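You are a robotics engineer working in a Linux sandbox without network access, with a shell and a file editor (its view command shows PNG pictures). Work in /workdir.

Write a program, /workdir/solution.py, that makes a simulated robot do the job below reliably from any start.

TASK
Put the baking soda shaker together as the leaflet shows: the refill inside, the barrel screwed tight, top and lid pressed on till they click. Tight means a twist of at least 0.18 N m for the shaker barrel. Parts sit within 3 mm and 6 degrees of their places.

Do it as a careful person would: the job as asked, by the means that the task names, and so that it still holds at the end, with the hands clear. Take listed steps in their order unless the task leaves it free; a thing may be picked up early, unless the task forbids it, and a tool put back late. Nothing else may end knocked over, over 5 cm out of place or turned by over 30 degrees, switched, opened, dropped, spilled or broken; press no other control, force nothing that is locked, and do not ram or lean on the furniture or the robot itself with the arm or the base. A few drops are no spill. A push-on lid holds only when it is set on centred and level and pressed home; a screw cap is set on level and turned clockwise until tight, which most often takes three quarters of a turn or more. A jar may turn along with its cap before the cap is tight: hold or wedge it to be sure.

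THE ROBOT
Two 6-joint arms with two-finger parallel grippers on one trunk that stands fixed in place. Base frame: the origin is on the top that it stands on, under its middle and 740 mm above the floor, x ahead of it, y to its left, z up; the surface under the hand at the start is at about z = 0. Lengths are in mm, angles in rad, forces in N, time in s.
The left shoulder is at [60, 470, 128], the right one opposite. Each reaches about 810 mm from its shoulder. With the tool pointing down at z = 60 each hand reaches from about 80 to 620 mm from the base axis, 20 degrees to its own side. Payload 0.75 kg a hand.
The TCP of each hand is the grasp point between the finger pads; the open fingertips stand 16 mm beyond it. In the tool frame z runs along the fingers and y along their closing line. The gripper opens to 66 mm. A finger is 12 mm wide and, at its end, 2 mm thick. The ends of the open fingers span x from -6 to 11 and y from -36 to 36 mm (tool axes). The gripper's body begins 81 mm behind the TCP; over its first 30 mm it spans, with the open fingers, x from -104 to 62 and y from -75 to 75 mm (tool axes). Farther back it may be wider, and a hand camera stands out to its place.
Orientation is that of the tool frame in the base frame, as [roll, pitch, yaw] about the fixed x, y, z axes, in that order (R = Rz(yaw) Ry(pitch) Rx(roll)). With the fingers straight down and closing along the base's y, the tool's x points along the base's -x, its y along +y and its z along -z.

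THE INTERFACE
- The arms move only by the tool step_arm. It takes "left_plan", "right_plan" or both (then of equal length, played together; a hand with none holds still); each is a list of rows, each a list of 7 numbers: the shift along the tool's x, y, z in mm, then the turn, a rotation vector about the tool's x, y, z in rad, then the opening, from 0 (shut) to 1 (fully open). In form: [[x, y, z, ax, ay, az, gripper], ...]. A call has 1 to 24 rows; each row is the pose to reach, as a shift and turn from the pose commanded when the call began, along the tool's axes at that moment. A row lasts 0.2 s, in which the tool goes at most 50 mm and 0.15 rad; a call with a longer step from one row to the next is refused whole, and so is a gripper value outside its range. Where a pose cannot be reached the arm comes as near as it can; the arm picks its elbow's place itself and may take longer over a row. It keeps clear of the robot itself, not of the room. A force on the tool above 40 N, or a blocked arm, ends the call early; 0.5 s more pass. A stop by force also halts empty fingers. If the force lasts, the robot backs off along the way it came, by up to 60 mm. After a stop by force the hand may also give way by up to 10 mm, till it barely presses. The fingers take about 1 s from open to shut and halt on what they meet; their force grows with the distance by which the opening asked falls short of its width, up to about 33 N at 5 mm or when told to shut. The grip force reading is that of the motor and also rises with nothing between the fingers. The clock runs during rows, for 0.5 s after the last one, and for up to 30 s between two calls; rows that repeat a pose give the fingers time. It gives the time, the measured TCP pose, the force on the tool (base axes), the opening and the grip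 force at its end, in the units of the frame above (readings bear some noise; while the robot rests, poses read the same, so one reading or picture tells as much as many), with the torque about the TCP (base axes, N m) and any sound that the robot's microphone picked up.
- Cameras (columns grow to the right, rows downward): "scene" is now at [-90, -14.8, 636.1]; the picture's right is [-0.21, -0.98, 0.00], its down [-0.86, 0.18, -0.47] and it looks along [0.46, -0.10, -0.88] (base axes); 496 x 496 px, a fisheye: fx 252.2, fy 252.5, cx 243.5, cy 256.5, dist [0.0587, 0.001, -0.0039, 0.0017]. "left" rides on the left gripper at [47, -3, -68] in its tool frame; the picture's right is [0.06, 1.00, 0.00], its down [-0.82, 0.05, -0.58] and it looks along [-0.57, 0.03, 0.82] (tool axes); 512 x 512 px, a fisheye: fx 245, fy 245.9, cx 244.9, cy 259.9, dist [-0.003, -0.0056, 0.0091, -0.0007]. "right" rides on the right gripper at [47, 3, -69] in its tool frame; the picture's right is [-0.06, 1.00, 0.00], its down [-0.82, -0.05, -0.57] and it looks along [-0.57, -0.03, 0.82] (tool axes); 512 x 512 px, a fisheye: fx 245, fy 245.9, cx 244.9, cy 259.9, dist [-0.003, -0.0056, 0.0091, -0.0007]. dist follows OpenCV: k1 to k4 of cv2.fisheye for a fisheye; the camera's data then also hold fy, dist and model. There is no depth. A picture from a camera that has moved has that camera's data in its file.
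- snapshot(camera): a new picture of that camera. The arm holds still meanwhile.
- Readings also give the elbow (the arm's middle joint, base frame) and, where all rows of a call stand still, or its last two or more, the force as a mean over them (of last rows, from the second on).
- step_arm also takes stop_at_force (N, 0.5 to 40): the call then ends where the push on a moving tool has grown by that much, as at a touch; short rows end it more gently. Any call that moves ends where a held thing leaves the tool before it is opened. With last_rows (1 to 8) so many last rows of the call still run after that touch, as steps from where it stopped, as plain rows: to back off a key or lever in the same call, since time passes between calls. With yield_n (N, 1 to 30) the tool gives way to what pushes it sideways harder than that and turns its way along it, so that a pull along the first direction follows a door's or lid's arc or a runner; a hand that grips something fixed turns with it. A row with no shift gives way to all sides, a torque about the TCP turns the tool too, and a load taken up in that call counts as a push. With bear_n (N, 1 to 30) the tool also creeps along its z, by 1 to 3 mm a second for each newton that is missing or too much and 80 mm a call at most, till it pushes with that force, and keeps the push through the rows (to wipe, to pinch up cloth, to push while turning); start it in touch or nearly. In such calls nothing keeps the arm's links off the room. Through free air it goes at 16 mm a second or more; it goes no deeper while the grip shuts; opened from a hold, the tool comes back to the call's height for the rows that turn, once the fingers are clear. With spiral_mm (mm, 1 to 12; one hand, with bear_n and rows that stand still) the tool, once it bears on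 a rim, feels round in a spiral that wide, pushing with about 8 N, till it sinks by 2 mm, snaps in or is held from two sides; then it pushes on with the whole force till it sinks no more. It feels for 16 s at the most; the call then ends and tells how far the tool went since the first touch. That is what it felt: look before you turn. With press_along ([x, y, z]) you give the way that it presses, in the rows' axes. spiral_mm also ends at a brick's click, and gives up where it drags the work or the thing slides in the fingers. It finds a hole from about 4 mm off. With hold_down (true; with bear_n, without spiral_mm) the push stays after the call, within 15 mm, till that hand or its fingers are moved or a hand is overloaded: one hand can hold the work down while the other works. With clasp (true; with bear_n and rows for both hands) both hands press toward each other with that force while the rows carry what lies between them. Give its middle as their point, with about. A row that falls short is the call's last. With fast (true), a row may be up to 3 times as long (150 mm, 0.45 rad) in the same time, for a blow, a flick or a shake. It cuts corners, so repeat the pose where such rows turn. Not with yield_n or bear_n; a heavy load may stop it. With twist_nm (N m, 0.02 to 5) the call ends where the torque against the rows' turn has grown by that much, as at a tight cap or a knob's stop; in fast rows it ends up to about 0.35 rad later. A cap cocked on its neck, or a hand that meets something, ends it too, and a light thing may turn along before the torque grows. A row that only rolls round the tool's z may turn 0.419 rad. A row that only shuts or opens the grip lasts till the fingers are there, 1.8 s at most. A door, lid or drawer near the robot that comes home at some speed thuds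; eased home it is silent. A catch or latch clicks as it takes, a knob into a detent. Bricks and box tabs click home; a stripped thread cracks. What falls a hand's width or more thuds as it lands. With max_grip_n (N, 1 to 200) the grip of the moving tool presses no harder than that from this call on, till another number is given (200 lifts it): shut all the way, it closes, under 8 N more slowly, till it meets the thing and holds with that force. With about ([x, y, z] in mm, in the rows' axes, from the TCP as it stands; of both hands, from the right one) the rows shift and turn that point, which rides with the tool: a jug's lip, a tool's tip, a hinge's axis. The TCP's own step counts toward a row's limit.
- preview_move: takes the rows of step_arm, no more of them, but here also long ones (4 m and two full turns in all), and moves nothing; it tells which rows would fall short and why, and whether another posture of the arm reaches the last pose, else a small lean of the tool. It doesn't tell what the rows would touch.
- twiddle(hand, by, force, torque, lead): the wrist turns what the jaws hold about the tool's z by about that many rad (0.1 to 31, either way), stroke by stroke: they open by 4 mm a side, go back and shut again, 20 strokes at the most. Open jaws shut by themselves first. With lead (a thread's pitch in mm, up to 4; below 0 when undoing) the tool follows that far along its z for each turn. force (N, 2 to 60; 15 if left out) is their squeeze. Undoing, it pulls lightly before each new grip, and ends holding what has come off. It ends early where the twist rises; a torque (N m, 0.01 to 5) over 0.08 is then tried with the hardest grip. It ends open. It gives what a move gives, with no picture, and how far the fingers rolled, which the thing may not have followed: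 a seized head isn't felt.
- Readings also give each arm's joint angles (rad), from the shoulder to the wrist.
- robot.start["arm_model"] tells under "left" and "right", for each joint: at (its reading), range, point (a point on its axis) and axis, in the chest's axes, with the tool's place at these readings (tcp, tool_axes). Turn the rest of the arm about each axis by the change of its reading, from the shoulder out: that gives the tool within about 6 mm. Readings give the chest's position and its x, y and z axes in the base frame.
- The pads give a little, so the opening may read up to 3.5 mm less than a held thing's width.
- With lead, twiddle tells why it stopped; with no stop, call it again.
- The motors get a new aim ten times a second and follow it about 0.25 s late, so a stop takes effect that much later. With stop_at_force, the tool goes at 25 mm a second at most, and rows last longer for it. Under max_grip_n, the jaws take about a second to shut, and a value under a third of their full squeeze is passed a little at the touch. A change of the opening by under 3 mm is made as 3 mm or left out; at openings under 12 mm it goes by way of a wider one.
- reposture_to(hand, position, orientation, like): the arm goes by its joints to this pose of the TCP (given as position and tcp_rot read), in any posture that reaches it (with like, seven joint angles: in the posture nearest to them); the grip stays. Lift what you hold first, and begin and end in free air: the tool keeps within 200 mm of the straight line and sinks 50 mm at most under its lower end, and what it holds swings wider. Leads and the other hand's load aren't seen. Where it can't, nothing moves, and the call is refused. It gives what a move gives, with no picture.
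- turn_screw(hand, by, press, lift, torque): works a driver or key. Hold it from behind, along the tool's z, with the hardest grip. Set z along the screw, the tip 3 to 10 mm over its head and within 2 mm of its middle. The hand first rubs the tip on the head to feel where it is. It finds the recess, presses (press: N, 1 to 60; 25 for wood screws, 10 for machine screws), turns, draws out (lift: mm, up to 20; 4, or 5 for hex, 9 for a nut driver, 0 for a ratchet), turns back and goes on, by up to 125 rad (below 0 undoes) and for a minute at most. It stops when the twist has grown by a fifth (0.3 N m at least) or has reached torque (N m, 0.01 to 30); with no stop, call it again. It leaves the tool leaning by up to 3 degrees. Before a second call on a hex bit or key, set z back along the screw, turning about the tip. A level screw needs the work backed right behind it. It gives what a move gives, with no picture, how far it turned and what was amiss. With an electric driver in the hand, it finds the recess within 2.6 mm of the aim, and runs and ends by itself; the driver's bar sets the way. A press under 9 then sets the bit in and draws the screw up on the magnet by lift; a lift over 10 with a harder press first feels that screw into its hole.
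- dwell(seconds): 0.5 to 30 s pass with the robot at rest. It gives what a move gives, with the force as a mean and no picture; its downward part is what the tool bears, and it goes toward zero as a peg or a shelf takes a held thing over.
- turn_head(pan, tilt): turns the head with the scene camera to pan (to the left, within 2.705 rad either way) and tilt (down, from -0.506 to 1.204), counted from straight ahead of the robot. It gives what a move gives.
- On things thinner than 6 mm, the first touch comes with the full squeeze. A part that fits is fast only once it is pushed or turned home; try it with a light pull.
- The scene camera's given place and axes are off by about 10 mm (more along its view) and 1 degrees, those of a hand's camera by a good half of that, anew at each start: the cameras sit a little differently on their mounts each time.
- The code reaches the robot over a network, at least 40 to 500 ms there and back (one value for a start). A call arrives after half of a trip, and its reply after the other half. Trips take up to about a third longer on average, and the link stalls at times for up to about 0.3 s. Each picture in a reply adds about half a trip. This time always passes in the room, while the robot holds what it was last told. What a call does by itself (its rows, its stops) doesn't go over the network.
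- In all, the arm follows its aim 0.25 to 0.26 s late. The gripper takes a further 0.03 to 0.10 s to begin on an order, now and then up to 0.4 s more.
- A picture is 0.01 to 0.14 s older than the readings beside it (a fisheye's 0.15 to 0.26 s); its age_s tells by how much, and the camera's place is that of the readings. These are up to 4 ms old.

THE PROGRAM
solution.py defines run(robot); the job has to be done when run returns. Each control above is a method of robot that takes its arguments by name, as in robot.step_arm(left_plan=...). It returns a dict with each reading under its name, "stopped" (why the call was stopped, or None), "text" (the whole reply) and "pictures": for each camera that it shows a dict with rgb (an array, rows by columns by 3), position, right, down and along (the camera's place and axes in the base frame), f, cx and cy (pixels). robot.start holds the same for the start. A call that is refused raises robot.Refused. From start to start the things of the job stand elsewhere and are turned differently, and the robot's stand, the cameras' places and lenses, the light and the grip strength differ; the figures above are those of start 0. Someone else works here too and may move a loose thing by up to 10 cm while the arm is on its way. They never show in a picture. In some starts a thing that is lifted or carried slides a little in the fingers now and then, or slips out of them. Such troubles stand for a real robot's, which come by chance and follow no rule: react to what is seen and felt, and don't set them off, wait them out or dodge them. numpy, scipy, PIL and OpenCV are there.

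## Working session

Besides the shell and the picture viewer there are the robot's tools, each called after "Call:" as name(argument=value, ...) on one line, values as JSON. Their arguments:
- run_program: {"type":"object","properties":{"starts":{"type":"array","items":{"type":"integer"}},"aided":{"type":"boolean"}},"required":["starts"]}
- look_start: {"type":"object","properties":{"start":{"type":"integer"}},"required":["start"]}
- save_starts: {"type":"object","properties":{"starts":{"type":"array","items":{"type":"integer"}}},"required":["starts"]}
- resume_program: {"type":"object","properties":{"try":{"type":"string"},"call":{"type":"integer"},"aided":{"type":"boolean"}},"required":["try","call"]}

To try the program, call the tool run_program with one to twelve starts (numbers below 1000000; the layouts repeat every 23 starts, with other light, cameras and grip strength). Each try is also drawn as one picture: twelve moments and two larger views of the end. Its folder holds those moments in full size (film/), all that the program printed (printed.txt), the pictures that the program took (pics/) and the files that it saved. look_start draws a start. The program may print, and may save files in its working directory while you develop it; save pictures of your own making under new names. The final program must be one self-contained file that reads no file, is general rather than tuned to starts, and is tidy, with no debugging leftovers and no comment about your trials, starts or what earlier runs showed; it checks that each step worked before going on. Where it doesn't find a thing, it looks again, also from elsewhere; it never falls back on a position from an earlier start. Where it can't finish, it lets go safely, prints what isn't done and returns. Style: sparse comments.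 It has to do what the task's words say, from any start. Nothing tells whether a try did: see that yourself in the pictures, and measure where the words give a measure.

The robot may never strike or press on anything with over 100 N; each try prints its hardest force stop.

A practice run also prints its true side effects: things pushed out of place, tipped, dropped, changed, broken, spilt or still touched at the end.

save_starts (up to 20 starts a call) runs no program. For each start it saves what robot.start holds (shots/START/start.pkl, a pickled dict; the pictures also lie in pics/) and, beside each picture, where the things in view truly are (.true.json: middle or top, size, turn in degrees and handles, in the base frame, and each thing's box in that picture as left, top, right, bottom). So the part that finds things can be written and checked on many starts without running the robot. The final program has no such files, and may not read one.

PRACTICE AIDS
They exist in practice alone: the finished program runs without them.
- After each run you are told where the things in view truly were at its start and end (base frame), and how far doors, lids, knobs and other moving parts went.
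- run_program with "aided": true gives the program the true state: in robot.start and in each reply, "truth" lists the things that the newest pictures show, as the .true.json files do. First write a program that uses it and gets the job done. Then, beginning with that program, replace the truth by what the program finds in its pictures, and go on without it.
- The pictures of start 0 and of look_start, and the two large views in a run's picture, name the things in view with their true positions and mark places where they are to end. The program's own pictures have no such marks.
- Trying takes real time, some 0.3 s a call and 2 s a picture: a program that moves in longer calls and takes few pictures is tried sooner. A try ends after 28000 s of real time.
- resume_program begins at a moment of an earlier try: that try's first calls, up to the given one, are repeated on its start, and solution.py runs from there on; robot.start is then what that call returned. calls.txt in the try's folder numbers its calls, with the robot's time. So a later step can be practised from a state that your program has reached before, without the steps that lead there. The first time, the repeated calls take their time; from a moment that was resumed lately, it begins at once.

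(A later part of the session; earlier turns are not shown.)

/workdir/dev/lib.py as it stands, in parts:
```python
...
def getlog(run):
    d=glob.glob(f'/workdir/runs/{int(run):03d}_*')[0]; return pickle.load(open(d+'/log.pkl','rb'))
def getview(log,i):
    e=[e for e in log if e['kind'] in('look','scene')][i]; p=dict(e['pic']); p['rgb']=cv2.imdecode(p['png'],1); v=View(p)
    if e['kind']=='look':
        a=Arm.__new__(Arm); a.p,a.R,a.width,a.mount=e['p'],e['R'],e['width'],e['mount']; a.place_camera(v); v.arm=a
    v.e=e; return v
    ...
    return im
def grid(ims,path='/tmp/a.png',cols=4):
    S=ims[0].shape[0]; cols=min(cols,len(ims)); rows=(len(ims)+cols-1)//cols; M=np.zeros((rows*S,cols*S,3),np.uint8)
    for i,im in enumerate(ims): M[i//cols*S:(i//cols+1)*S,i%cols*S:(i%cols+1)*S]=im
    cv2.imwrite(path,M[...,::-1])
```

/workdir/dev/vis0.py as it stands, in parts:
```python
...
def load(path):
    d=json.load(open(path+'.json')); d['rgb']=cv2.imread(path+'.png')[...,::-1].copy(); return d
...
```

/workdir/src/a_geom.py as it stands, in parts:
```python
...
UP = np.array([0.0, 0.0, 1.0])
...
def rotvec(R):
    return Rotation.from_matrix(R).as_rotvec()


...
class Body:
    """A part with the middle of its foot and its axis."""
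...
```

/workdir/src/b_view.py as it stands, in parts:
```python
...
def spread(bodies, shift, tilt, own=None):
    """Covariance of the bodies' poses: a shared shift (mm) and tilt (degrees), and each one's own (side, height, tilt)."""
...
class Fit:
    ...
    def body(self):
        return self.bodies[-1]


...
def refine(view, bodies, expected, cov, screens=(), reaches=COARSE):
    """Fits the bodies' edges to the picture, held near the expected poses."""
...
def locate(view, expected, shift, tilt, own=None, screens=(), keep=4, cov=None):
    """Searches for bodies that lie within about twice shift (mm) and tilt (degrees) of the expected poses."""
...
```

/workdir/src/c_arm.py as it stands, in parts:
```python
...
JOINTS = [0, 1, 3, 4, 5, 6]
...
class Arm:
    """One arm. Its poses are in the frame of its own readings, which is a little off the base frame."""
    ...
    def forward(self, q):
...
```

```bash
cd /workdir; cat > /tmp/r9.py <<'E'
import sys; sys.path.insert(0,'/workdir/dev')
from lib import *
log=getlog(9)
f=lambda x:' '.join('%6.1f'%(1000*a) for a in x)
c0=None; i=0; bs=None; out=[]
for e in log:
    if e['kind']=='step':
        if c0 is None: c0=e['cmd']; g0=e['got']; p0=e['p']
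        out.append('%d cmd %5.0f | got %s | %s'%(e['j'],1000*(e['cmd']-c0)[e['j']],f(e['got']-g0),e['p']-p0))
    if e['kind']=='look':
        v=getview(log,i); i+=1
        if bs is None:
            bs=[locate(v,[Body(n,np.array(p),UP)],10,4).body for n,p in (('band',[215.,-48,5]),('cup',[262.,130,5]))]
            b0=bs
        fs=[refine(v,[b],[b],spread([b],2,0.3)) for b in bs]; bs=[x.body for x in fs]
        out[-1]=out[-1].ljust(85)+' '.join('%.2f %s'%(x.matches[0],x.body.top-b.top) for x,b in zip(fs,b0))
print('\n'.join(out))
E
python3 /tmp/r9.py
```

```text
4 cmd     0 | got    0.0    0.0    0.0    0.0    0.0    0.0 | [0. 0. 0.]
4 cmd     2 | got   -0.1   -0.2    1.1   -0.0   -0.8   -0.1 | [ 0.   0.1 -0.2]       0.71 [-0.  -0.  -0.1] 0.05 [-0.4 -0.   0. ]
4 cmd     4 | got   -1.2    0.8   -0.1    0.2    0.2   -2.2 | [ 0.5  0.3 -0.4]
4 cmd     6 | got   -0.9    6.8   -5.6    1.0    8.9   -3.1 | [ 0.   0.7 -1.8]       0.72 [-0.3 -0.1 -0.2] 0.07 [0.1 0.2 0.2]
4 cmd     8 | got   -3.1    6.6   -5.4    0.9    8.8   -5.2 | [ 1.   1.2 -1.8]
4 cmd    10 | got   -3.0    7.4   -7.3    0.9   15.0   -5.1 | [ 0.6  1.9 -1.6]       0.72 [-0.2 -0.1  0.4] 0.03 [-0.8  0.4  0.5]
4 cmd     8 | got   -3.2    7.5   -7.8    0.9   15.4   -5.2 | [ 0.7  1.9 -1.5]
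4 cmd     6 | got   -3.4    8.7  -12.0    0.9   18.4   -5.5 | [ 1.   1.6 -0.9]       0.73 [-0.   0.   0.1] 0.06 [-0.7  0.6  0.6]
4 cmd     4 | got   -3.4   12.0  -19.9    0.7   22.0   -5.5 | [ 1.5  0.6 -0.3]
4 cmd     2 | got   -3.4   12.1  -19.7    0.7   21.7   -5.5 | [ 1.5  0.6 -0.4]       0.71 [0.1 0.2 0.1] 0.05 [-0.4  0.4  0.5]
4 cmd     0 | got   -3.4   12.1  -19.7    0.7   21.7   -5.5 | [ 1.5  0.6 -0.4]
4 cmd    -2 | got   -3.0   11.9  -19.1    2.7   15.8   -5.4 | [ 1.4 -0.6 -0.5]       0.73 [0.1 0.1 0.2] 0.07 [-0.2  0.2  0.2]
4 cmd    -4 | got   -2.9   12.4  -19.4    2.7   15.5   -5.3 | [ 1.4 -0.7 -0.7]
4 cmd    -6 | got   -2.9   13.2  -21.4    2.7   16.8   -5.3 | [ 1.5 -0.9 -0.5]       0.71 [0.2 0.2 0.2] 0.05 [-0.4  0.2  0.2]
4 cmd    -8 | got   -2.9   14.1  -23.2    2.7   17.8   -5.3 | [ 1.6 -1.1 -0.4]
4 cmd    -6 | got   -2.9   12.1  -19.8    2.3   14.4   -5.2 | [ 1.6 -1.  -0.4]       0.73 [0.3 0.3 0.1] 0.05 [0.4 0.2 0.1]
4 cmd    -4 | got   -3.0   12.6  -20.7    2.3   14.8   -5.3 | [ 1.7 -1.1 -0.4]
4 cmd    -2 | got   -2.9   13.1  -21.2    2.3   14.8   -5.2 | [ 1.7 -1.2 -0.5]       0.73 [0.3 0.3 0.1] 0.10 [-1.6 -0.5 -0.3]
3 cmd     2 | got   -3.1   13.3  -21.3    2.3   14.6   -5.4 | [ 1.8 -1.2 -0.6]
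3 cmd     4 | got   -3.0   13.8  -21.7    2.3   14.6   -5.3 | [ 1.8 -1.3 -0.7]       0.72 [0.3 0.3 0. ] 0.04 [-2.2 -0.6 -0.4]
3 cmd     6 | got   -3.0   13.8  -21.5    2.3   14.3   -5.3 | [ 1.8 -1.3 -0.8]
3 cmd     8 | got   -3.6   14.3  -22.0    4.3   14.0   -6.2 | [ 1.8 -1.5 -0.9]       0.73 [0.2 0.3 0.2] 0.08 [-1.1 -1.1 -0.9]
3 cmd    10 | got   -3.3   14.6  -22.1    4.3   13.8   -6.0 | [ 1.7 -1.6 -1. ]
3 cmd    12 | got   -3.5   15.4  -22.8    9.8   14.6   -0.1 | [ 0.8 -2.  -1.2]       0.70 [0.3 0.1 0.1] 0.05 [ 0.1 -1.2 -1.2]
3 cmd    10 | got   -3.4   15.9  -23.0    9.8   14.3    0.0 | [ 0.8 -2.1 -1.4]
3 cmd     8 | got   -3.4   16.0  -22.8    9.7   14.1   -2.0 | [ 0.8 -2.1 -1.5]       0.73 [0.3 0.1 0.1] 0.04 [-0.5 -1.4 -1.3]
3 cmd     6 | got   -3.4   16.1  -22.4    9.7   13.5   -2.0 | [ 0.8 -2.1 -1.7]
3 cmd     4 | got   -3.4   15.3  -20.6    9.7   12.5   -2.0 | [ 0.7 -1.9 -1.8]       0.71 [0.1 0.2 0.1] 0.04 [-0.8 -1.6 -1.4]
3 cmd     2 | got   -3.0   14.7  -19.3    4.0    8.9   -0.6 | [ 1.7 -1.9 -1.9]
3 cmd     0 | got   -3.2   14.8  -14.7    4.2    5.2   -0.9 | [ 1.6 -1.5 -3.3]       0.70 [ 0.1  0.1 -0.1] 0.04 [-1.6 -1.8 -1.5]
3 cmd    -2 | got   -3.2   14.1  -12.5    4.2    3.7   -0.9 | [ 1.5 -1.3 -3.6]
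3 cmd    -4 | got   -3.3   15.5  -14.6   -0.6    6.3   -2.2 | [ 2.4 -0.8 -3.7]       0.72 [-0.1  0.2 -0.1] 0.06 [-2.2 -1.9 -1.5]
3 cmd    -6 | got   -3.3   15.5  -14.3   -0.6    6.1   -2.2 | [ 2.4 -0.8 -3.8]
3 cmd    -4 | got   -3.3   16.2  -14.1   -0.6    5.2   -0.1 | [ 2.4 -0.9 -4.2]       0.73 [-0.1  0.   0.1] 0.05 [-2.9 -2.2 -1.7]
3 cmd    -2 | got   -3.3   15.9  -13.3   -0.6    4.6   -0.2 | [ 2.4 -0.8 -4.3]
3 cmd     0 | got   -3.2   15.7  -13.0   -0.6    4.5   -0.0 | [ 2.3 -0.8 -4.3]       0.74 [-0.1 -0.1  0.2] 0.04 [-2.8 -2.1 -1.6]
2 cmd     4 | got   -2.7   15.6   -7.9   -1.6    4.9   -1.4 | [ 1.7  0.4 -5.7]
2 cmd     8 | got   -2.7   15.6   -7.9   -1.6    4.9   -1.4 | [ 1.7  0.4 -5.7]       0.73 [-0.3  0.   0.3] 0.06 [-1.8 -1.7 -1.5]
2 cmd    12 | got   -2.8   15.3   -5.3   -2.9    5.9   -1.2 | [ 1.6  1.3 -6.3]
2 cmd    16 | got   -3.5   13.9   -0.4   -1.2    6.1   -2.2 | [ 1.1  2.4 -7. ]       0.74 [-0.6  0.1  0.5] 0.05 [-1.3 -1.8 -1.6]
2 cmd    20 | got   -3.5   14.2    7.3   -2.1    3.4   -2.0 | [ 0.7  3.8 -9.4]
2 cmd    24 | got   -3.0   13.9   16.2   -2.5   -2.0   -1.3 | [  0.    4.8 -11.8]    0.73 [-0.6 -0.6  0.6] 0.10 [-2.  -2.2 -1.9]
2 cmd    28 | got   -3.6   15.0   14.6   -1.1    0.2   -2.2 | [  0.    4.9 -11.9]
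2 cmd    32 | got   -2.7   15.3   15.4   -0.9   10.3   -1.3 | [ -1.4   6.7 -12.2]    0.73 [-1.  -0.6  0.1] 0.04 [-2.3 -2.4 -2.1]
2 cmd    28 | got   -3.1   15.3   12.7   -0.3   10.9   -1.7 | [ -1.1   6.2 -11.4]
2 cmd    24 | got   -3.0   15.0   13.2    1.7   10.3   -2.0 | [ -1.5   6.  -11.4]    0.74 [-0.8 -0.5  0.1] 0.06 [-2.3 -2.4 -2.1]
2 cmd    20 | got   -3.0   15.2   12.0    1.3    9.2   -2.0 | [ -1.2   5.6 -11.2]
2 cmd    16 | got   -3.0   14.6    6.0    1.9    8.6   -2.1 | [-0.6  4.  -9.2]       0.74 [-0.8 -0.3  0.5] 0.03 [-2.5 -2.4 -2.1]
2 cmd    12 | got   -2.6   15.6    4.0    0.9    9.8   -1.6 | [-0.5  3.8 -9.1]
2 cmd     8 | got   -2.8   14.0   -0.2    0.0    6.6   -1.7 | [ 0.5  2.3 -7.1]       0.74 [-0.4  0.1  0. ] 0.05 [-0.9 -2.2 -2.1]
2 cmd     4 | got   -2.8   16.7   -9.5   -0.2   12.1   -1.6 | [ 1.   1.3 -5.8]
2 cmd     0 | got   -2.5   17.3  -14.9   -1.2   12.1   -1.2 | [ 1.6  0.1 -4.5]       0.71 [-0.2  0.1 -0.2] 0.08 [-2.  -2.3 -2.1]
2 cmd    -4 | got   -2.5   17.0  -17.8   -1.6   13.4   -1.2 | [ 1.9 -0.3 -3.5]
2 cmd    -8 | got   -2.9   17.1  -23.1   -0.6   13.3   -1.8 | [ 2.5 -1.5 -2. ]       0.73 [-0.   0.4 -0.1] 0.05 [-1.8 -2.7 -2.5]
2 cmd   -12 | got   -2.4   16.8  -32.2    0.8   14.2   -1.5 | [ 2.9 -3.6  0.8]
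2 cmd    -8 | got   -2.4   16.8  -32.2    0.8   14.2   -1.5 | [ 2.9 -3.6  0.8]       0.70 [ 0.5  0.4 -0. ] 0.05 [-2.1 -3.4 -3.2]
2 cmd    -4 | got   -2.4   17.2  -25.4    1.4   10.0   -1.6 | [ 2.4 -2.9 -1.4]
2 cmd     0 | got   -2.9   16.9  -24.5    1.0   12.5   -2.0 | [ 2.4 -2.1 -1.5]       0.74 [0.1 0.2 0. ] 0.06 [-2.7 -3.6 -3.3]
1 cmd     5 | got   -2.2   17.0  -21.7   -0.6   11.9   -1.0 | [ 2.1 -1.6 -2.4]
1 cmd    10 | got   -3.0   16.5  -17.4   -0.8    7.2    0.1 | [ 2.5 -1.3 -3.4]       0.71 [0.2 0.  0.2] 0.04 [-2.1 -3.7 -3.5]
1 cmd    15 | got   -2.2   21.1  -17.7    0.5    8.7    0.8 | [ 1.7 -1.2 -5.7]
1 cmd    20 | got   -1.9   33.8  -21.8    0.0   17.6    1.2 | [  1.1   0.  -11. ]    0.73 [-0.3 -0.4  0.7] 0.04 [-3.4 -4.3 -3.9]
1 cmd    25 | got   -2.3   33.3  -20.3    0.9   11.3    0.6 | [  1.5  -0.8 -11.2]
1 cmd    30 | got   -1.8   33.5  -16.3   -1.1    7.5   -0.5 | [  1.5  -0.5 -12.5]    0.73 [-0.4 -0.4  0.5] 0.06 [-4.4 -4.8 -4.1]
1 cmd    35 | got   -2.2   40.4  -14.5    0.8    7.6    0.8 | [  1.    0.2 -16.6]
1 cmd    40 | got   -2.3   50.7  -17.1    1.7    9.9   -1.3 | [  0.7   0.5 -21.1]    0.70 [-0.6 -1.3  1. ] 0.08 [-3.  -4.8 -4.4]
1 cmd    45 | got   -2.0   54.8  -18.8    0.5   11.9   -1.8 | [  0.7   0.7 -22.7]
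1 cmd    40 | got   -2.3   55.9  -19.7    0.9   13.6   -2.1 | [  0.7   0.9 -23. ]    0.71 [-0.9 -1.1  0.8] 0.09 [-3.6 -4.9 -4.4]
1 cmd    35 | got   -2.7   55.6  -30.2    2.0   20.1   -3.8 | [  1.3  -0.4 -19.8]
1 cmd    30 | got   -2.5   55.9  -28.6    0.0   13.5   -3.2 | [  1.9  -1.1 -20.5]    0.71 [-0.7 -0.6  0.7] 0.07 [-4.  -4.7 -4.2]
1 cmd    25 | got   -2.5   55.7  -27.5    0.0   12.6   -3.3 | [  1.9  -1.  -20.7]
1 cmd    20 | got   -2.4   54.8  -26.6   -0.7   13.8   -2.9 | [  1.8  -0.6 -20.5]    0.71 [-0.7 -0.7  0.6] 0.03 [-3.8 -5.  -4.6]
1 cmd    15 | got   -2.4   54.7  -27.0   -0.7   14.3   -2.9 | [  1.8  -0.6 -20.3]
1 cmd    10 | got   -2.6   52.8  -25.1    0.1   13.1   -2.3 | [  1.7  -0.5 -19.9]    0.72 [-0.7 -0.6  0.4] 0.07 [-2.8 -5.  -4.7]
1 cmd     5 | got   -2.6   46.5  -23.1    3.2   12.7   -3.9 | [  1.1  -0.7 -17.2]
1 cmd     0 | got   -3.4   35.5  -13.3    3.5    5.7   -4.9 | [  1.2  -0.1 -14.4]    0.73 [-0.2 -0.5  0.3] 0.04 [-3.  -5.1 -4.7]
1 cmd    -5 | got   -3.6   34.4  -12.6    3.8    7.1   -4.2 | [  1.1   0.3 -14. ]
1 cmd   -10 | got   -3.0   26.5  -12.8    3.1    7.1   -4.4 | [ 1.1 -0.2 -9.9]       0.73 [-0.3 -0.3  0.3] 0.03 [-1.9 -5.6 -5.3]
1 cmd   -15 | got   -2.4   24.1  -11.3    2.2    8.1   -3.7 | [ 0.8  0.2 -9.1]
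1 cmd   -10 | got   -3.1   18.3  -10.0    2.9    6.4   -4.5 | [ 1.1  0.  -6.5]       0.71 [-0.2 -0.4  0.3] 0.04 [-2.1 -5.6 -5.3]
1 cmd    -5 | got   -2.7   19.8  -13.7    1.8    7.8   -4.0 | [ 1.4 -0.5 -6.2]
1 cmd     0 | got   -2.4   18.2  -11.3    0.6    1.1   -3.5 | [ 1.8 -1.2 -6.1]       0.73 [ 0.1 -0.3  0.1] 0.05 [-2.3 -5.7 -5.4]
0 cmd     2 | got   -3.1   19.4  -13.6    2.4    6.0   -3.4 | [ 1.6 -0.8 -6. ]
0 cmd     4 | got   -2.4   19.2  -13.9    1.8    8.6   -3.6 | [ 1.2 -0.5 -5.8]       0.72 [-0.4 -0.1  0.3] 0.07 [-2.  -5.1 -4.9]
0 cmd     6 | got   -1.7   19.0  -17.4    1.4   10.3   -1.9 | [ 1.2 -1.1 -4.7]
0 cmd     8 | got    0.0   17.9  -22.2    1.6   12.1   -0.2 | [ 0.7 -2.3 -2.7]       0.73 [ 0.2 -0.1  0.1] 0.05 [-2.6 -5.5 -5.1]
0 cmd    10 | got    1.4   18.0  -22.3    1.5   12.2   -4.9 | [ 0.1 -2.6 -2.7]
0 cmd    12 | got    3.9   18.3  -22.2    1.5   11.8   -4.3 | [-1.1 -3.2 -2.9]       0.72 [ 0.1 -0.2 -0.1] 0.04 [-1.6 -5.6 -5.4]
0 cmd    14 | got    6.8   18.9  -22.9    1.9   13.8   -4.5 | [-2.6 -3.6 -3. ]
0 cmd    12 | got    6.8   19.2  -23.8    1.9   14.4   -4.4 | [-2.6 -3.7 -2.9]       0.70 [ 0.  -0.1 -0.4] 0.08 [-2.9 -6.3 -5.8]
0 cmd    10 | got    7.4   18.0  -22.3    0.6   12.4   -3.6 | [-2.6 -3.8 -2.7]
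0 cmd     8 | got    7.5   18.4  -23.0    0.6   12.7   -3.5 | [-2.6 -3.9 -2.7]       0.70 [ 0.1 -0.2 -0.5] 0.06 [-2.7 -6.2 -5.8]
0 cmd     6 | got    7.4   18.8  -24.2    0.6   13.4   -1.7 | [-2.5 -4.  -2.6]
0 cmd     4 | got    5.6   19.9  -26.7    1.6   14.7   -1.6 | [-1.7 -4.  -2.4]       0.70 [ 0.2 -0.5 -0.1] 0.07 [-1.6 -6.6 -6.3]
0 cmd     2 | got    1.1   19.1  -24.7    0.6   13.6   -3.0 | [ 0.5 -2.7 -2.6]
0 cmd     0 | got   -1.6   20.0  -24.5    0.9   14.5   -5.7 | [ 1.6 -1.9 -3.1]       0.74 [0.1 0.1 0.1] 0.05 [-1.8 -6.4 -6.1]
0 cmd    -2 | got   -3.0   21.6  -27.0    1.3   17.3   -7.2 | [ 2.2 -1.6 -3.2]
0 cmd    -4 | got   -5.0   21.3  -26.5    1.3   17.1   -5.2 | [ 3.1 -1.1 -3.2]       0.71 [-0.   0.2  0. ] 0.08 [-0.7 -6.4 -6.2]
0 cmd    -6 | got   -7.0   21.0  -26.0    1.3   16.9   -6.2 | [ 4.  -0.6 -3.2]
0 cmd    -4 | got   -6.9   20.5  -25.0    1.3   16.5   -6.1 | [ 3.9 -0.5 -3.2]       0.72 [-0.1  0.4 -0. ] 0.10 [-2.  -6.7 -6.5]
0 cmd    -2 | got   -7.1   20.6  -25.5    1.3   16.9   -6.3 | [ 4.  -0.5 -3.1]
0 cmd     0 | got   -7.6   20.0  -24.8    2.4   16.6   -2.9 | [ 4.  -0.4 -3. ]       0.71 [-0.1  0.4  0.1] 0.05 [-3.1 -6.2 -6.1]
```

```bash
cd /workdir; cat > /tmp/r9b.py <<'E'
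import sys; sys.path.insert(0,'/workdir/dev')
from lib import *
import matplotlib; matplotlib.use('Agg'); import matplotlib.pyplot as plt
log=getlog(9); S=[e for e in log if e['kind']=='step']
st=pickle.load(open('shots/19/start.pkl','rb'))
class Rb: start=st
a=Arm(Rb,'left')
cmd=np.array([e['cmd'] for e in S]); got=np.array([e['got'] for e in S]); raw=np.array([e['raw'] for e in S])[:,JOINTS]
fig,ax=plt.subplots(6,2,figsize=(18,14))
for j in range(6):
    ax[j,0].plot(1000*(cmd[:,j]-cmd[0,j]),'k'); ax[j,0].plot(1000*(got[:,j]-cmd[0,j]),'r.-'); ax[j,0].plot(1000*(raw[:,j]-cmd[0,j]),'b.-'); ax[j,0].grid()
C=[a.forward(q)[:2] for q in cmd]; G=[a.forward(q)[:2] for q in got]; W=[a.forward(q)[:2] for q in raw]
for j in range(3):
    for X,c in((C,'k'),(G,'r.-'),(W,'b.-')):
        ax[j,1].plot([(p-C[0][0])[j] for p,R in X],c); ax[j+3,1].plot([1000*rotvec(R@C[0][1].T)[j] for p,R in X],c)
    ax[j,1].grid(); ax[j+3,1].grid()
plt.tight_layout(); plt.savefig('/tmp/a.png',dpi=90)
E
python3 /tmp/r9b.py
```

```text
Traceback (most recent call last):
  File "/tmp/r9b.py", line 3, in <module>
    import matplotlib; matplotlib.use('Agg'); import matplotlib.pyplot as plt
    ^^^^^^^^^^^^^^^^^
ModuleNotFoundError: No module named 'matplotlib'
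```

View /tmp/a.png

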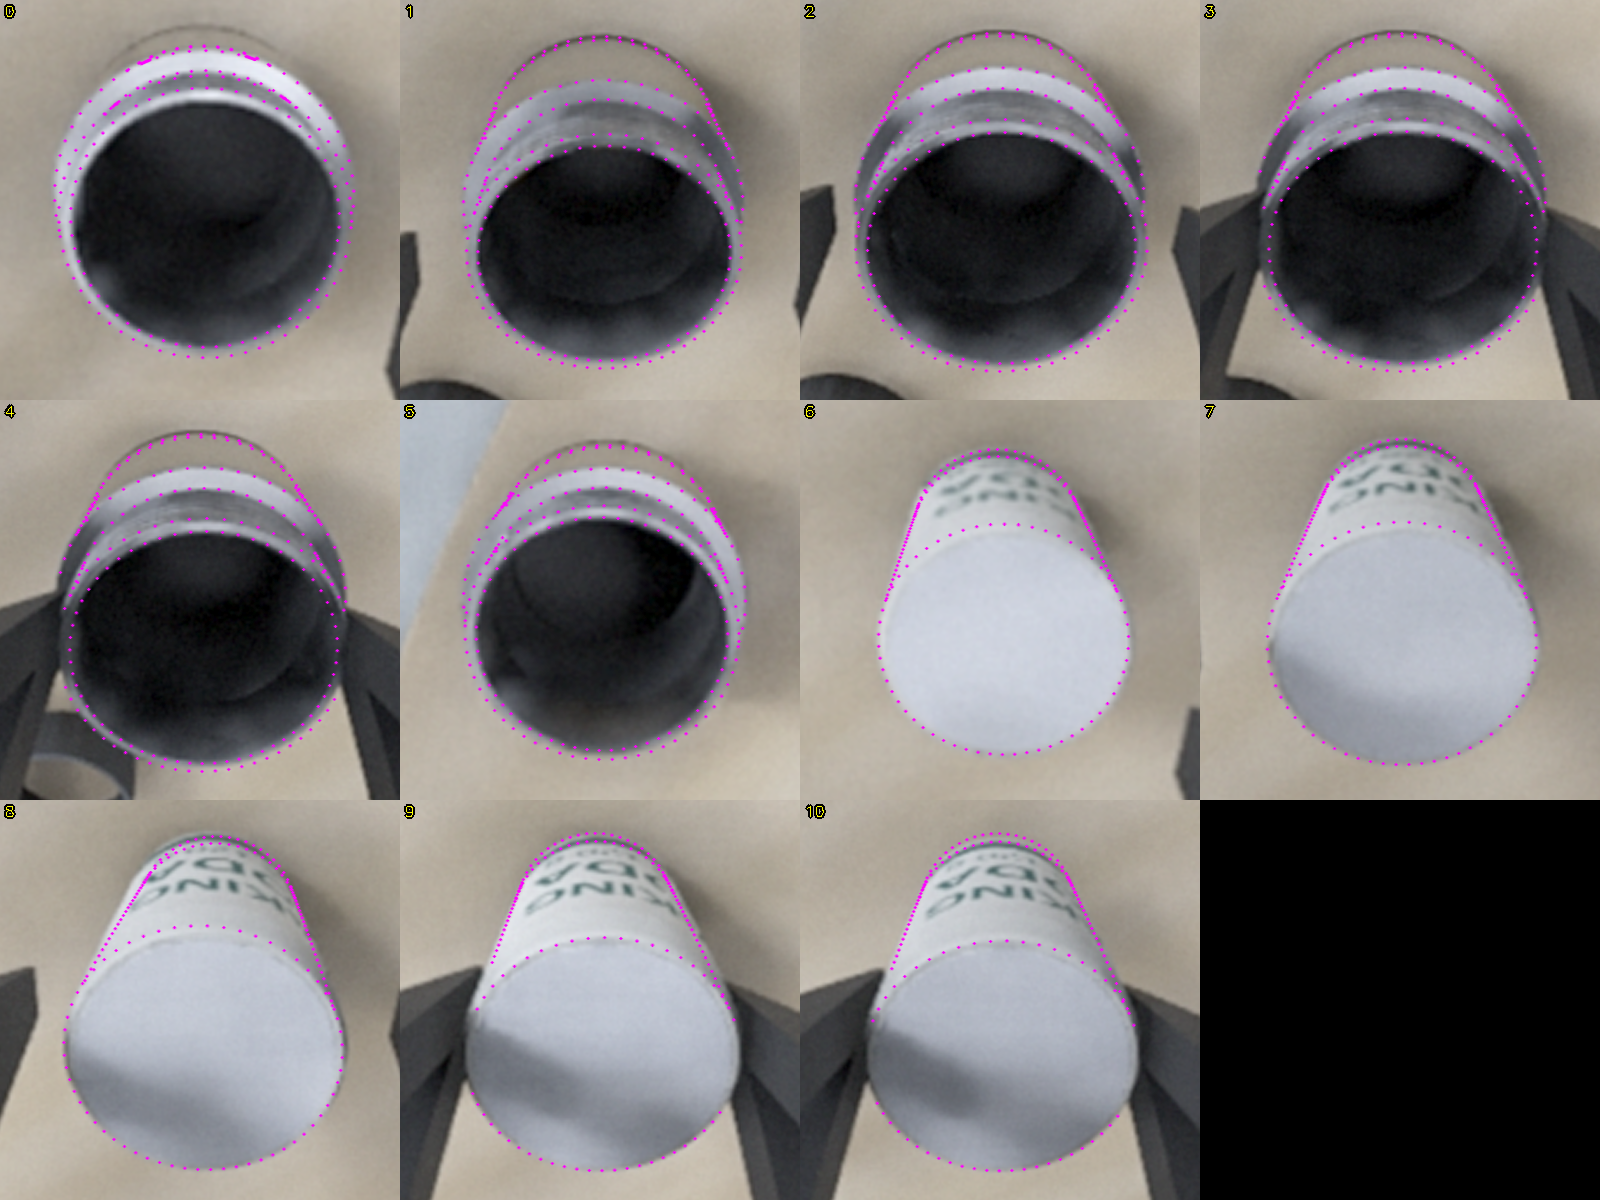

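```bash
cd /workdir; cat >> dev/lib.py <<'E'
def plot(series,title='',W=800,H=190):
    im=np.full((H,W,3),255,np.uint8); A=np.concatenate([np.asarray(s,float) for s in series]); lo,hi=A.min(),A.max(); hi+=1e-6; pad=0.08*(hi-lo); lo-=pad; hi+=pad
    st=10**np.floor(np.log10((hi-lo)/3)); st*=1 if (hi-lo)/st<9 else 2 if (hi-lo)/st<16 else 5
    Y=lambda y:(H*(hi-np.asarray(y,float))/(hi-lo))
    for g in np.arange(np.ceil(lo/st),hi/st)*st: cv2.line(im,(0,int(Y(g))),(W,int(Y(g))),(220,220,220)); cv2.putText(im,'%g'%round(g,4),(0,int(Y(g))),0,0.35,(0,0,0))
    for s,c in zip(series,[(0,0,0),(255,0,0),(0,0,255),(0,150,0)]):
        P=np.stack([np.linspace(25,W-5,len(s)),Y(s)],1).astype(np.int32); cv2.polylines(im,[P],False,c,1,cv2.LINE_AA)
        for p in P: cv2.circle(im,tuple(map(int,p)),2,c,-1)
    cv2.putText(im,title,(W-150,14),0,0.5,(0,0,0)); im[-1]=0; return im
E
cat > /tmp/r9b.py <<'E'
import sys; sys.path.insert(0,'/workdir/dev')
from lib import *
log=getlog(9); S=[e for e in log if e['kind']=='step']
st=pickle.load(open('shots/19/start.pkl','rb'))
class Rb: start=st
a=Arm(Rb,'left')
cmd=np.array([e['cmd'] for e in S]); got=np.array([e['got'] for e in S]); raw=np.array([e['raw'] for e in S])[:,JOINTS]
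L=[plot([1000*(x[:,j]-cmd[0,j]) for x in (cmd,got,raw)],f'joint {j}') for j in range(6)]
C=[a.forward(q)[:2] for q in cmd]; G=[a.forward(q)[:2] for q in got]; W=[a.forward(q)[:2] for q in raw]
Rr=[plot([[(p-C[0][0])[j] for p,R in X] for X in (C,G,W)],'xyz'[j]) for j in range(3)]+[plot([[1000*rotvec(R@C[0][1].T)[j] for p,R in X] for X in (C,G,W)],'r'+'xyz'[j]) for j in range(3)]
cv2.imwrite('/tmp/a.png',np.hstack([np.vstack(L),np.vstack(Rr)])[...,::-1])
E
python3 /tmp/r9b.py
```

```text
(no output)
```

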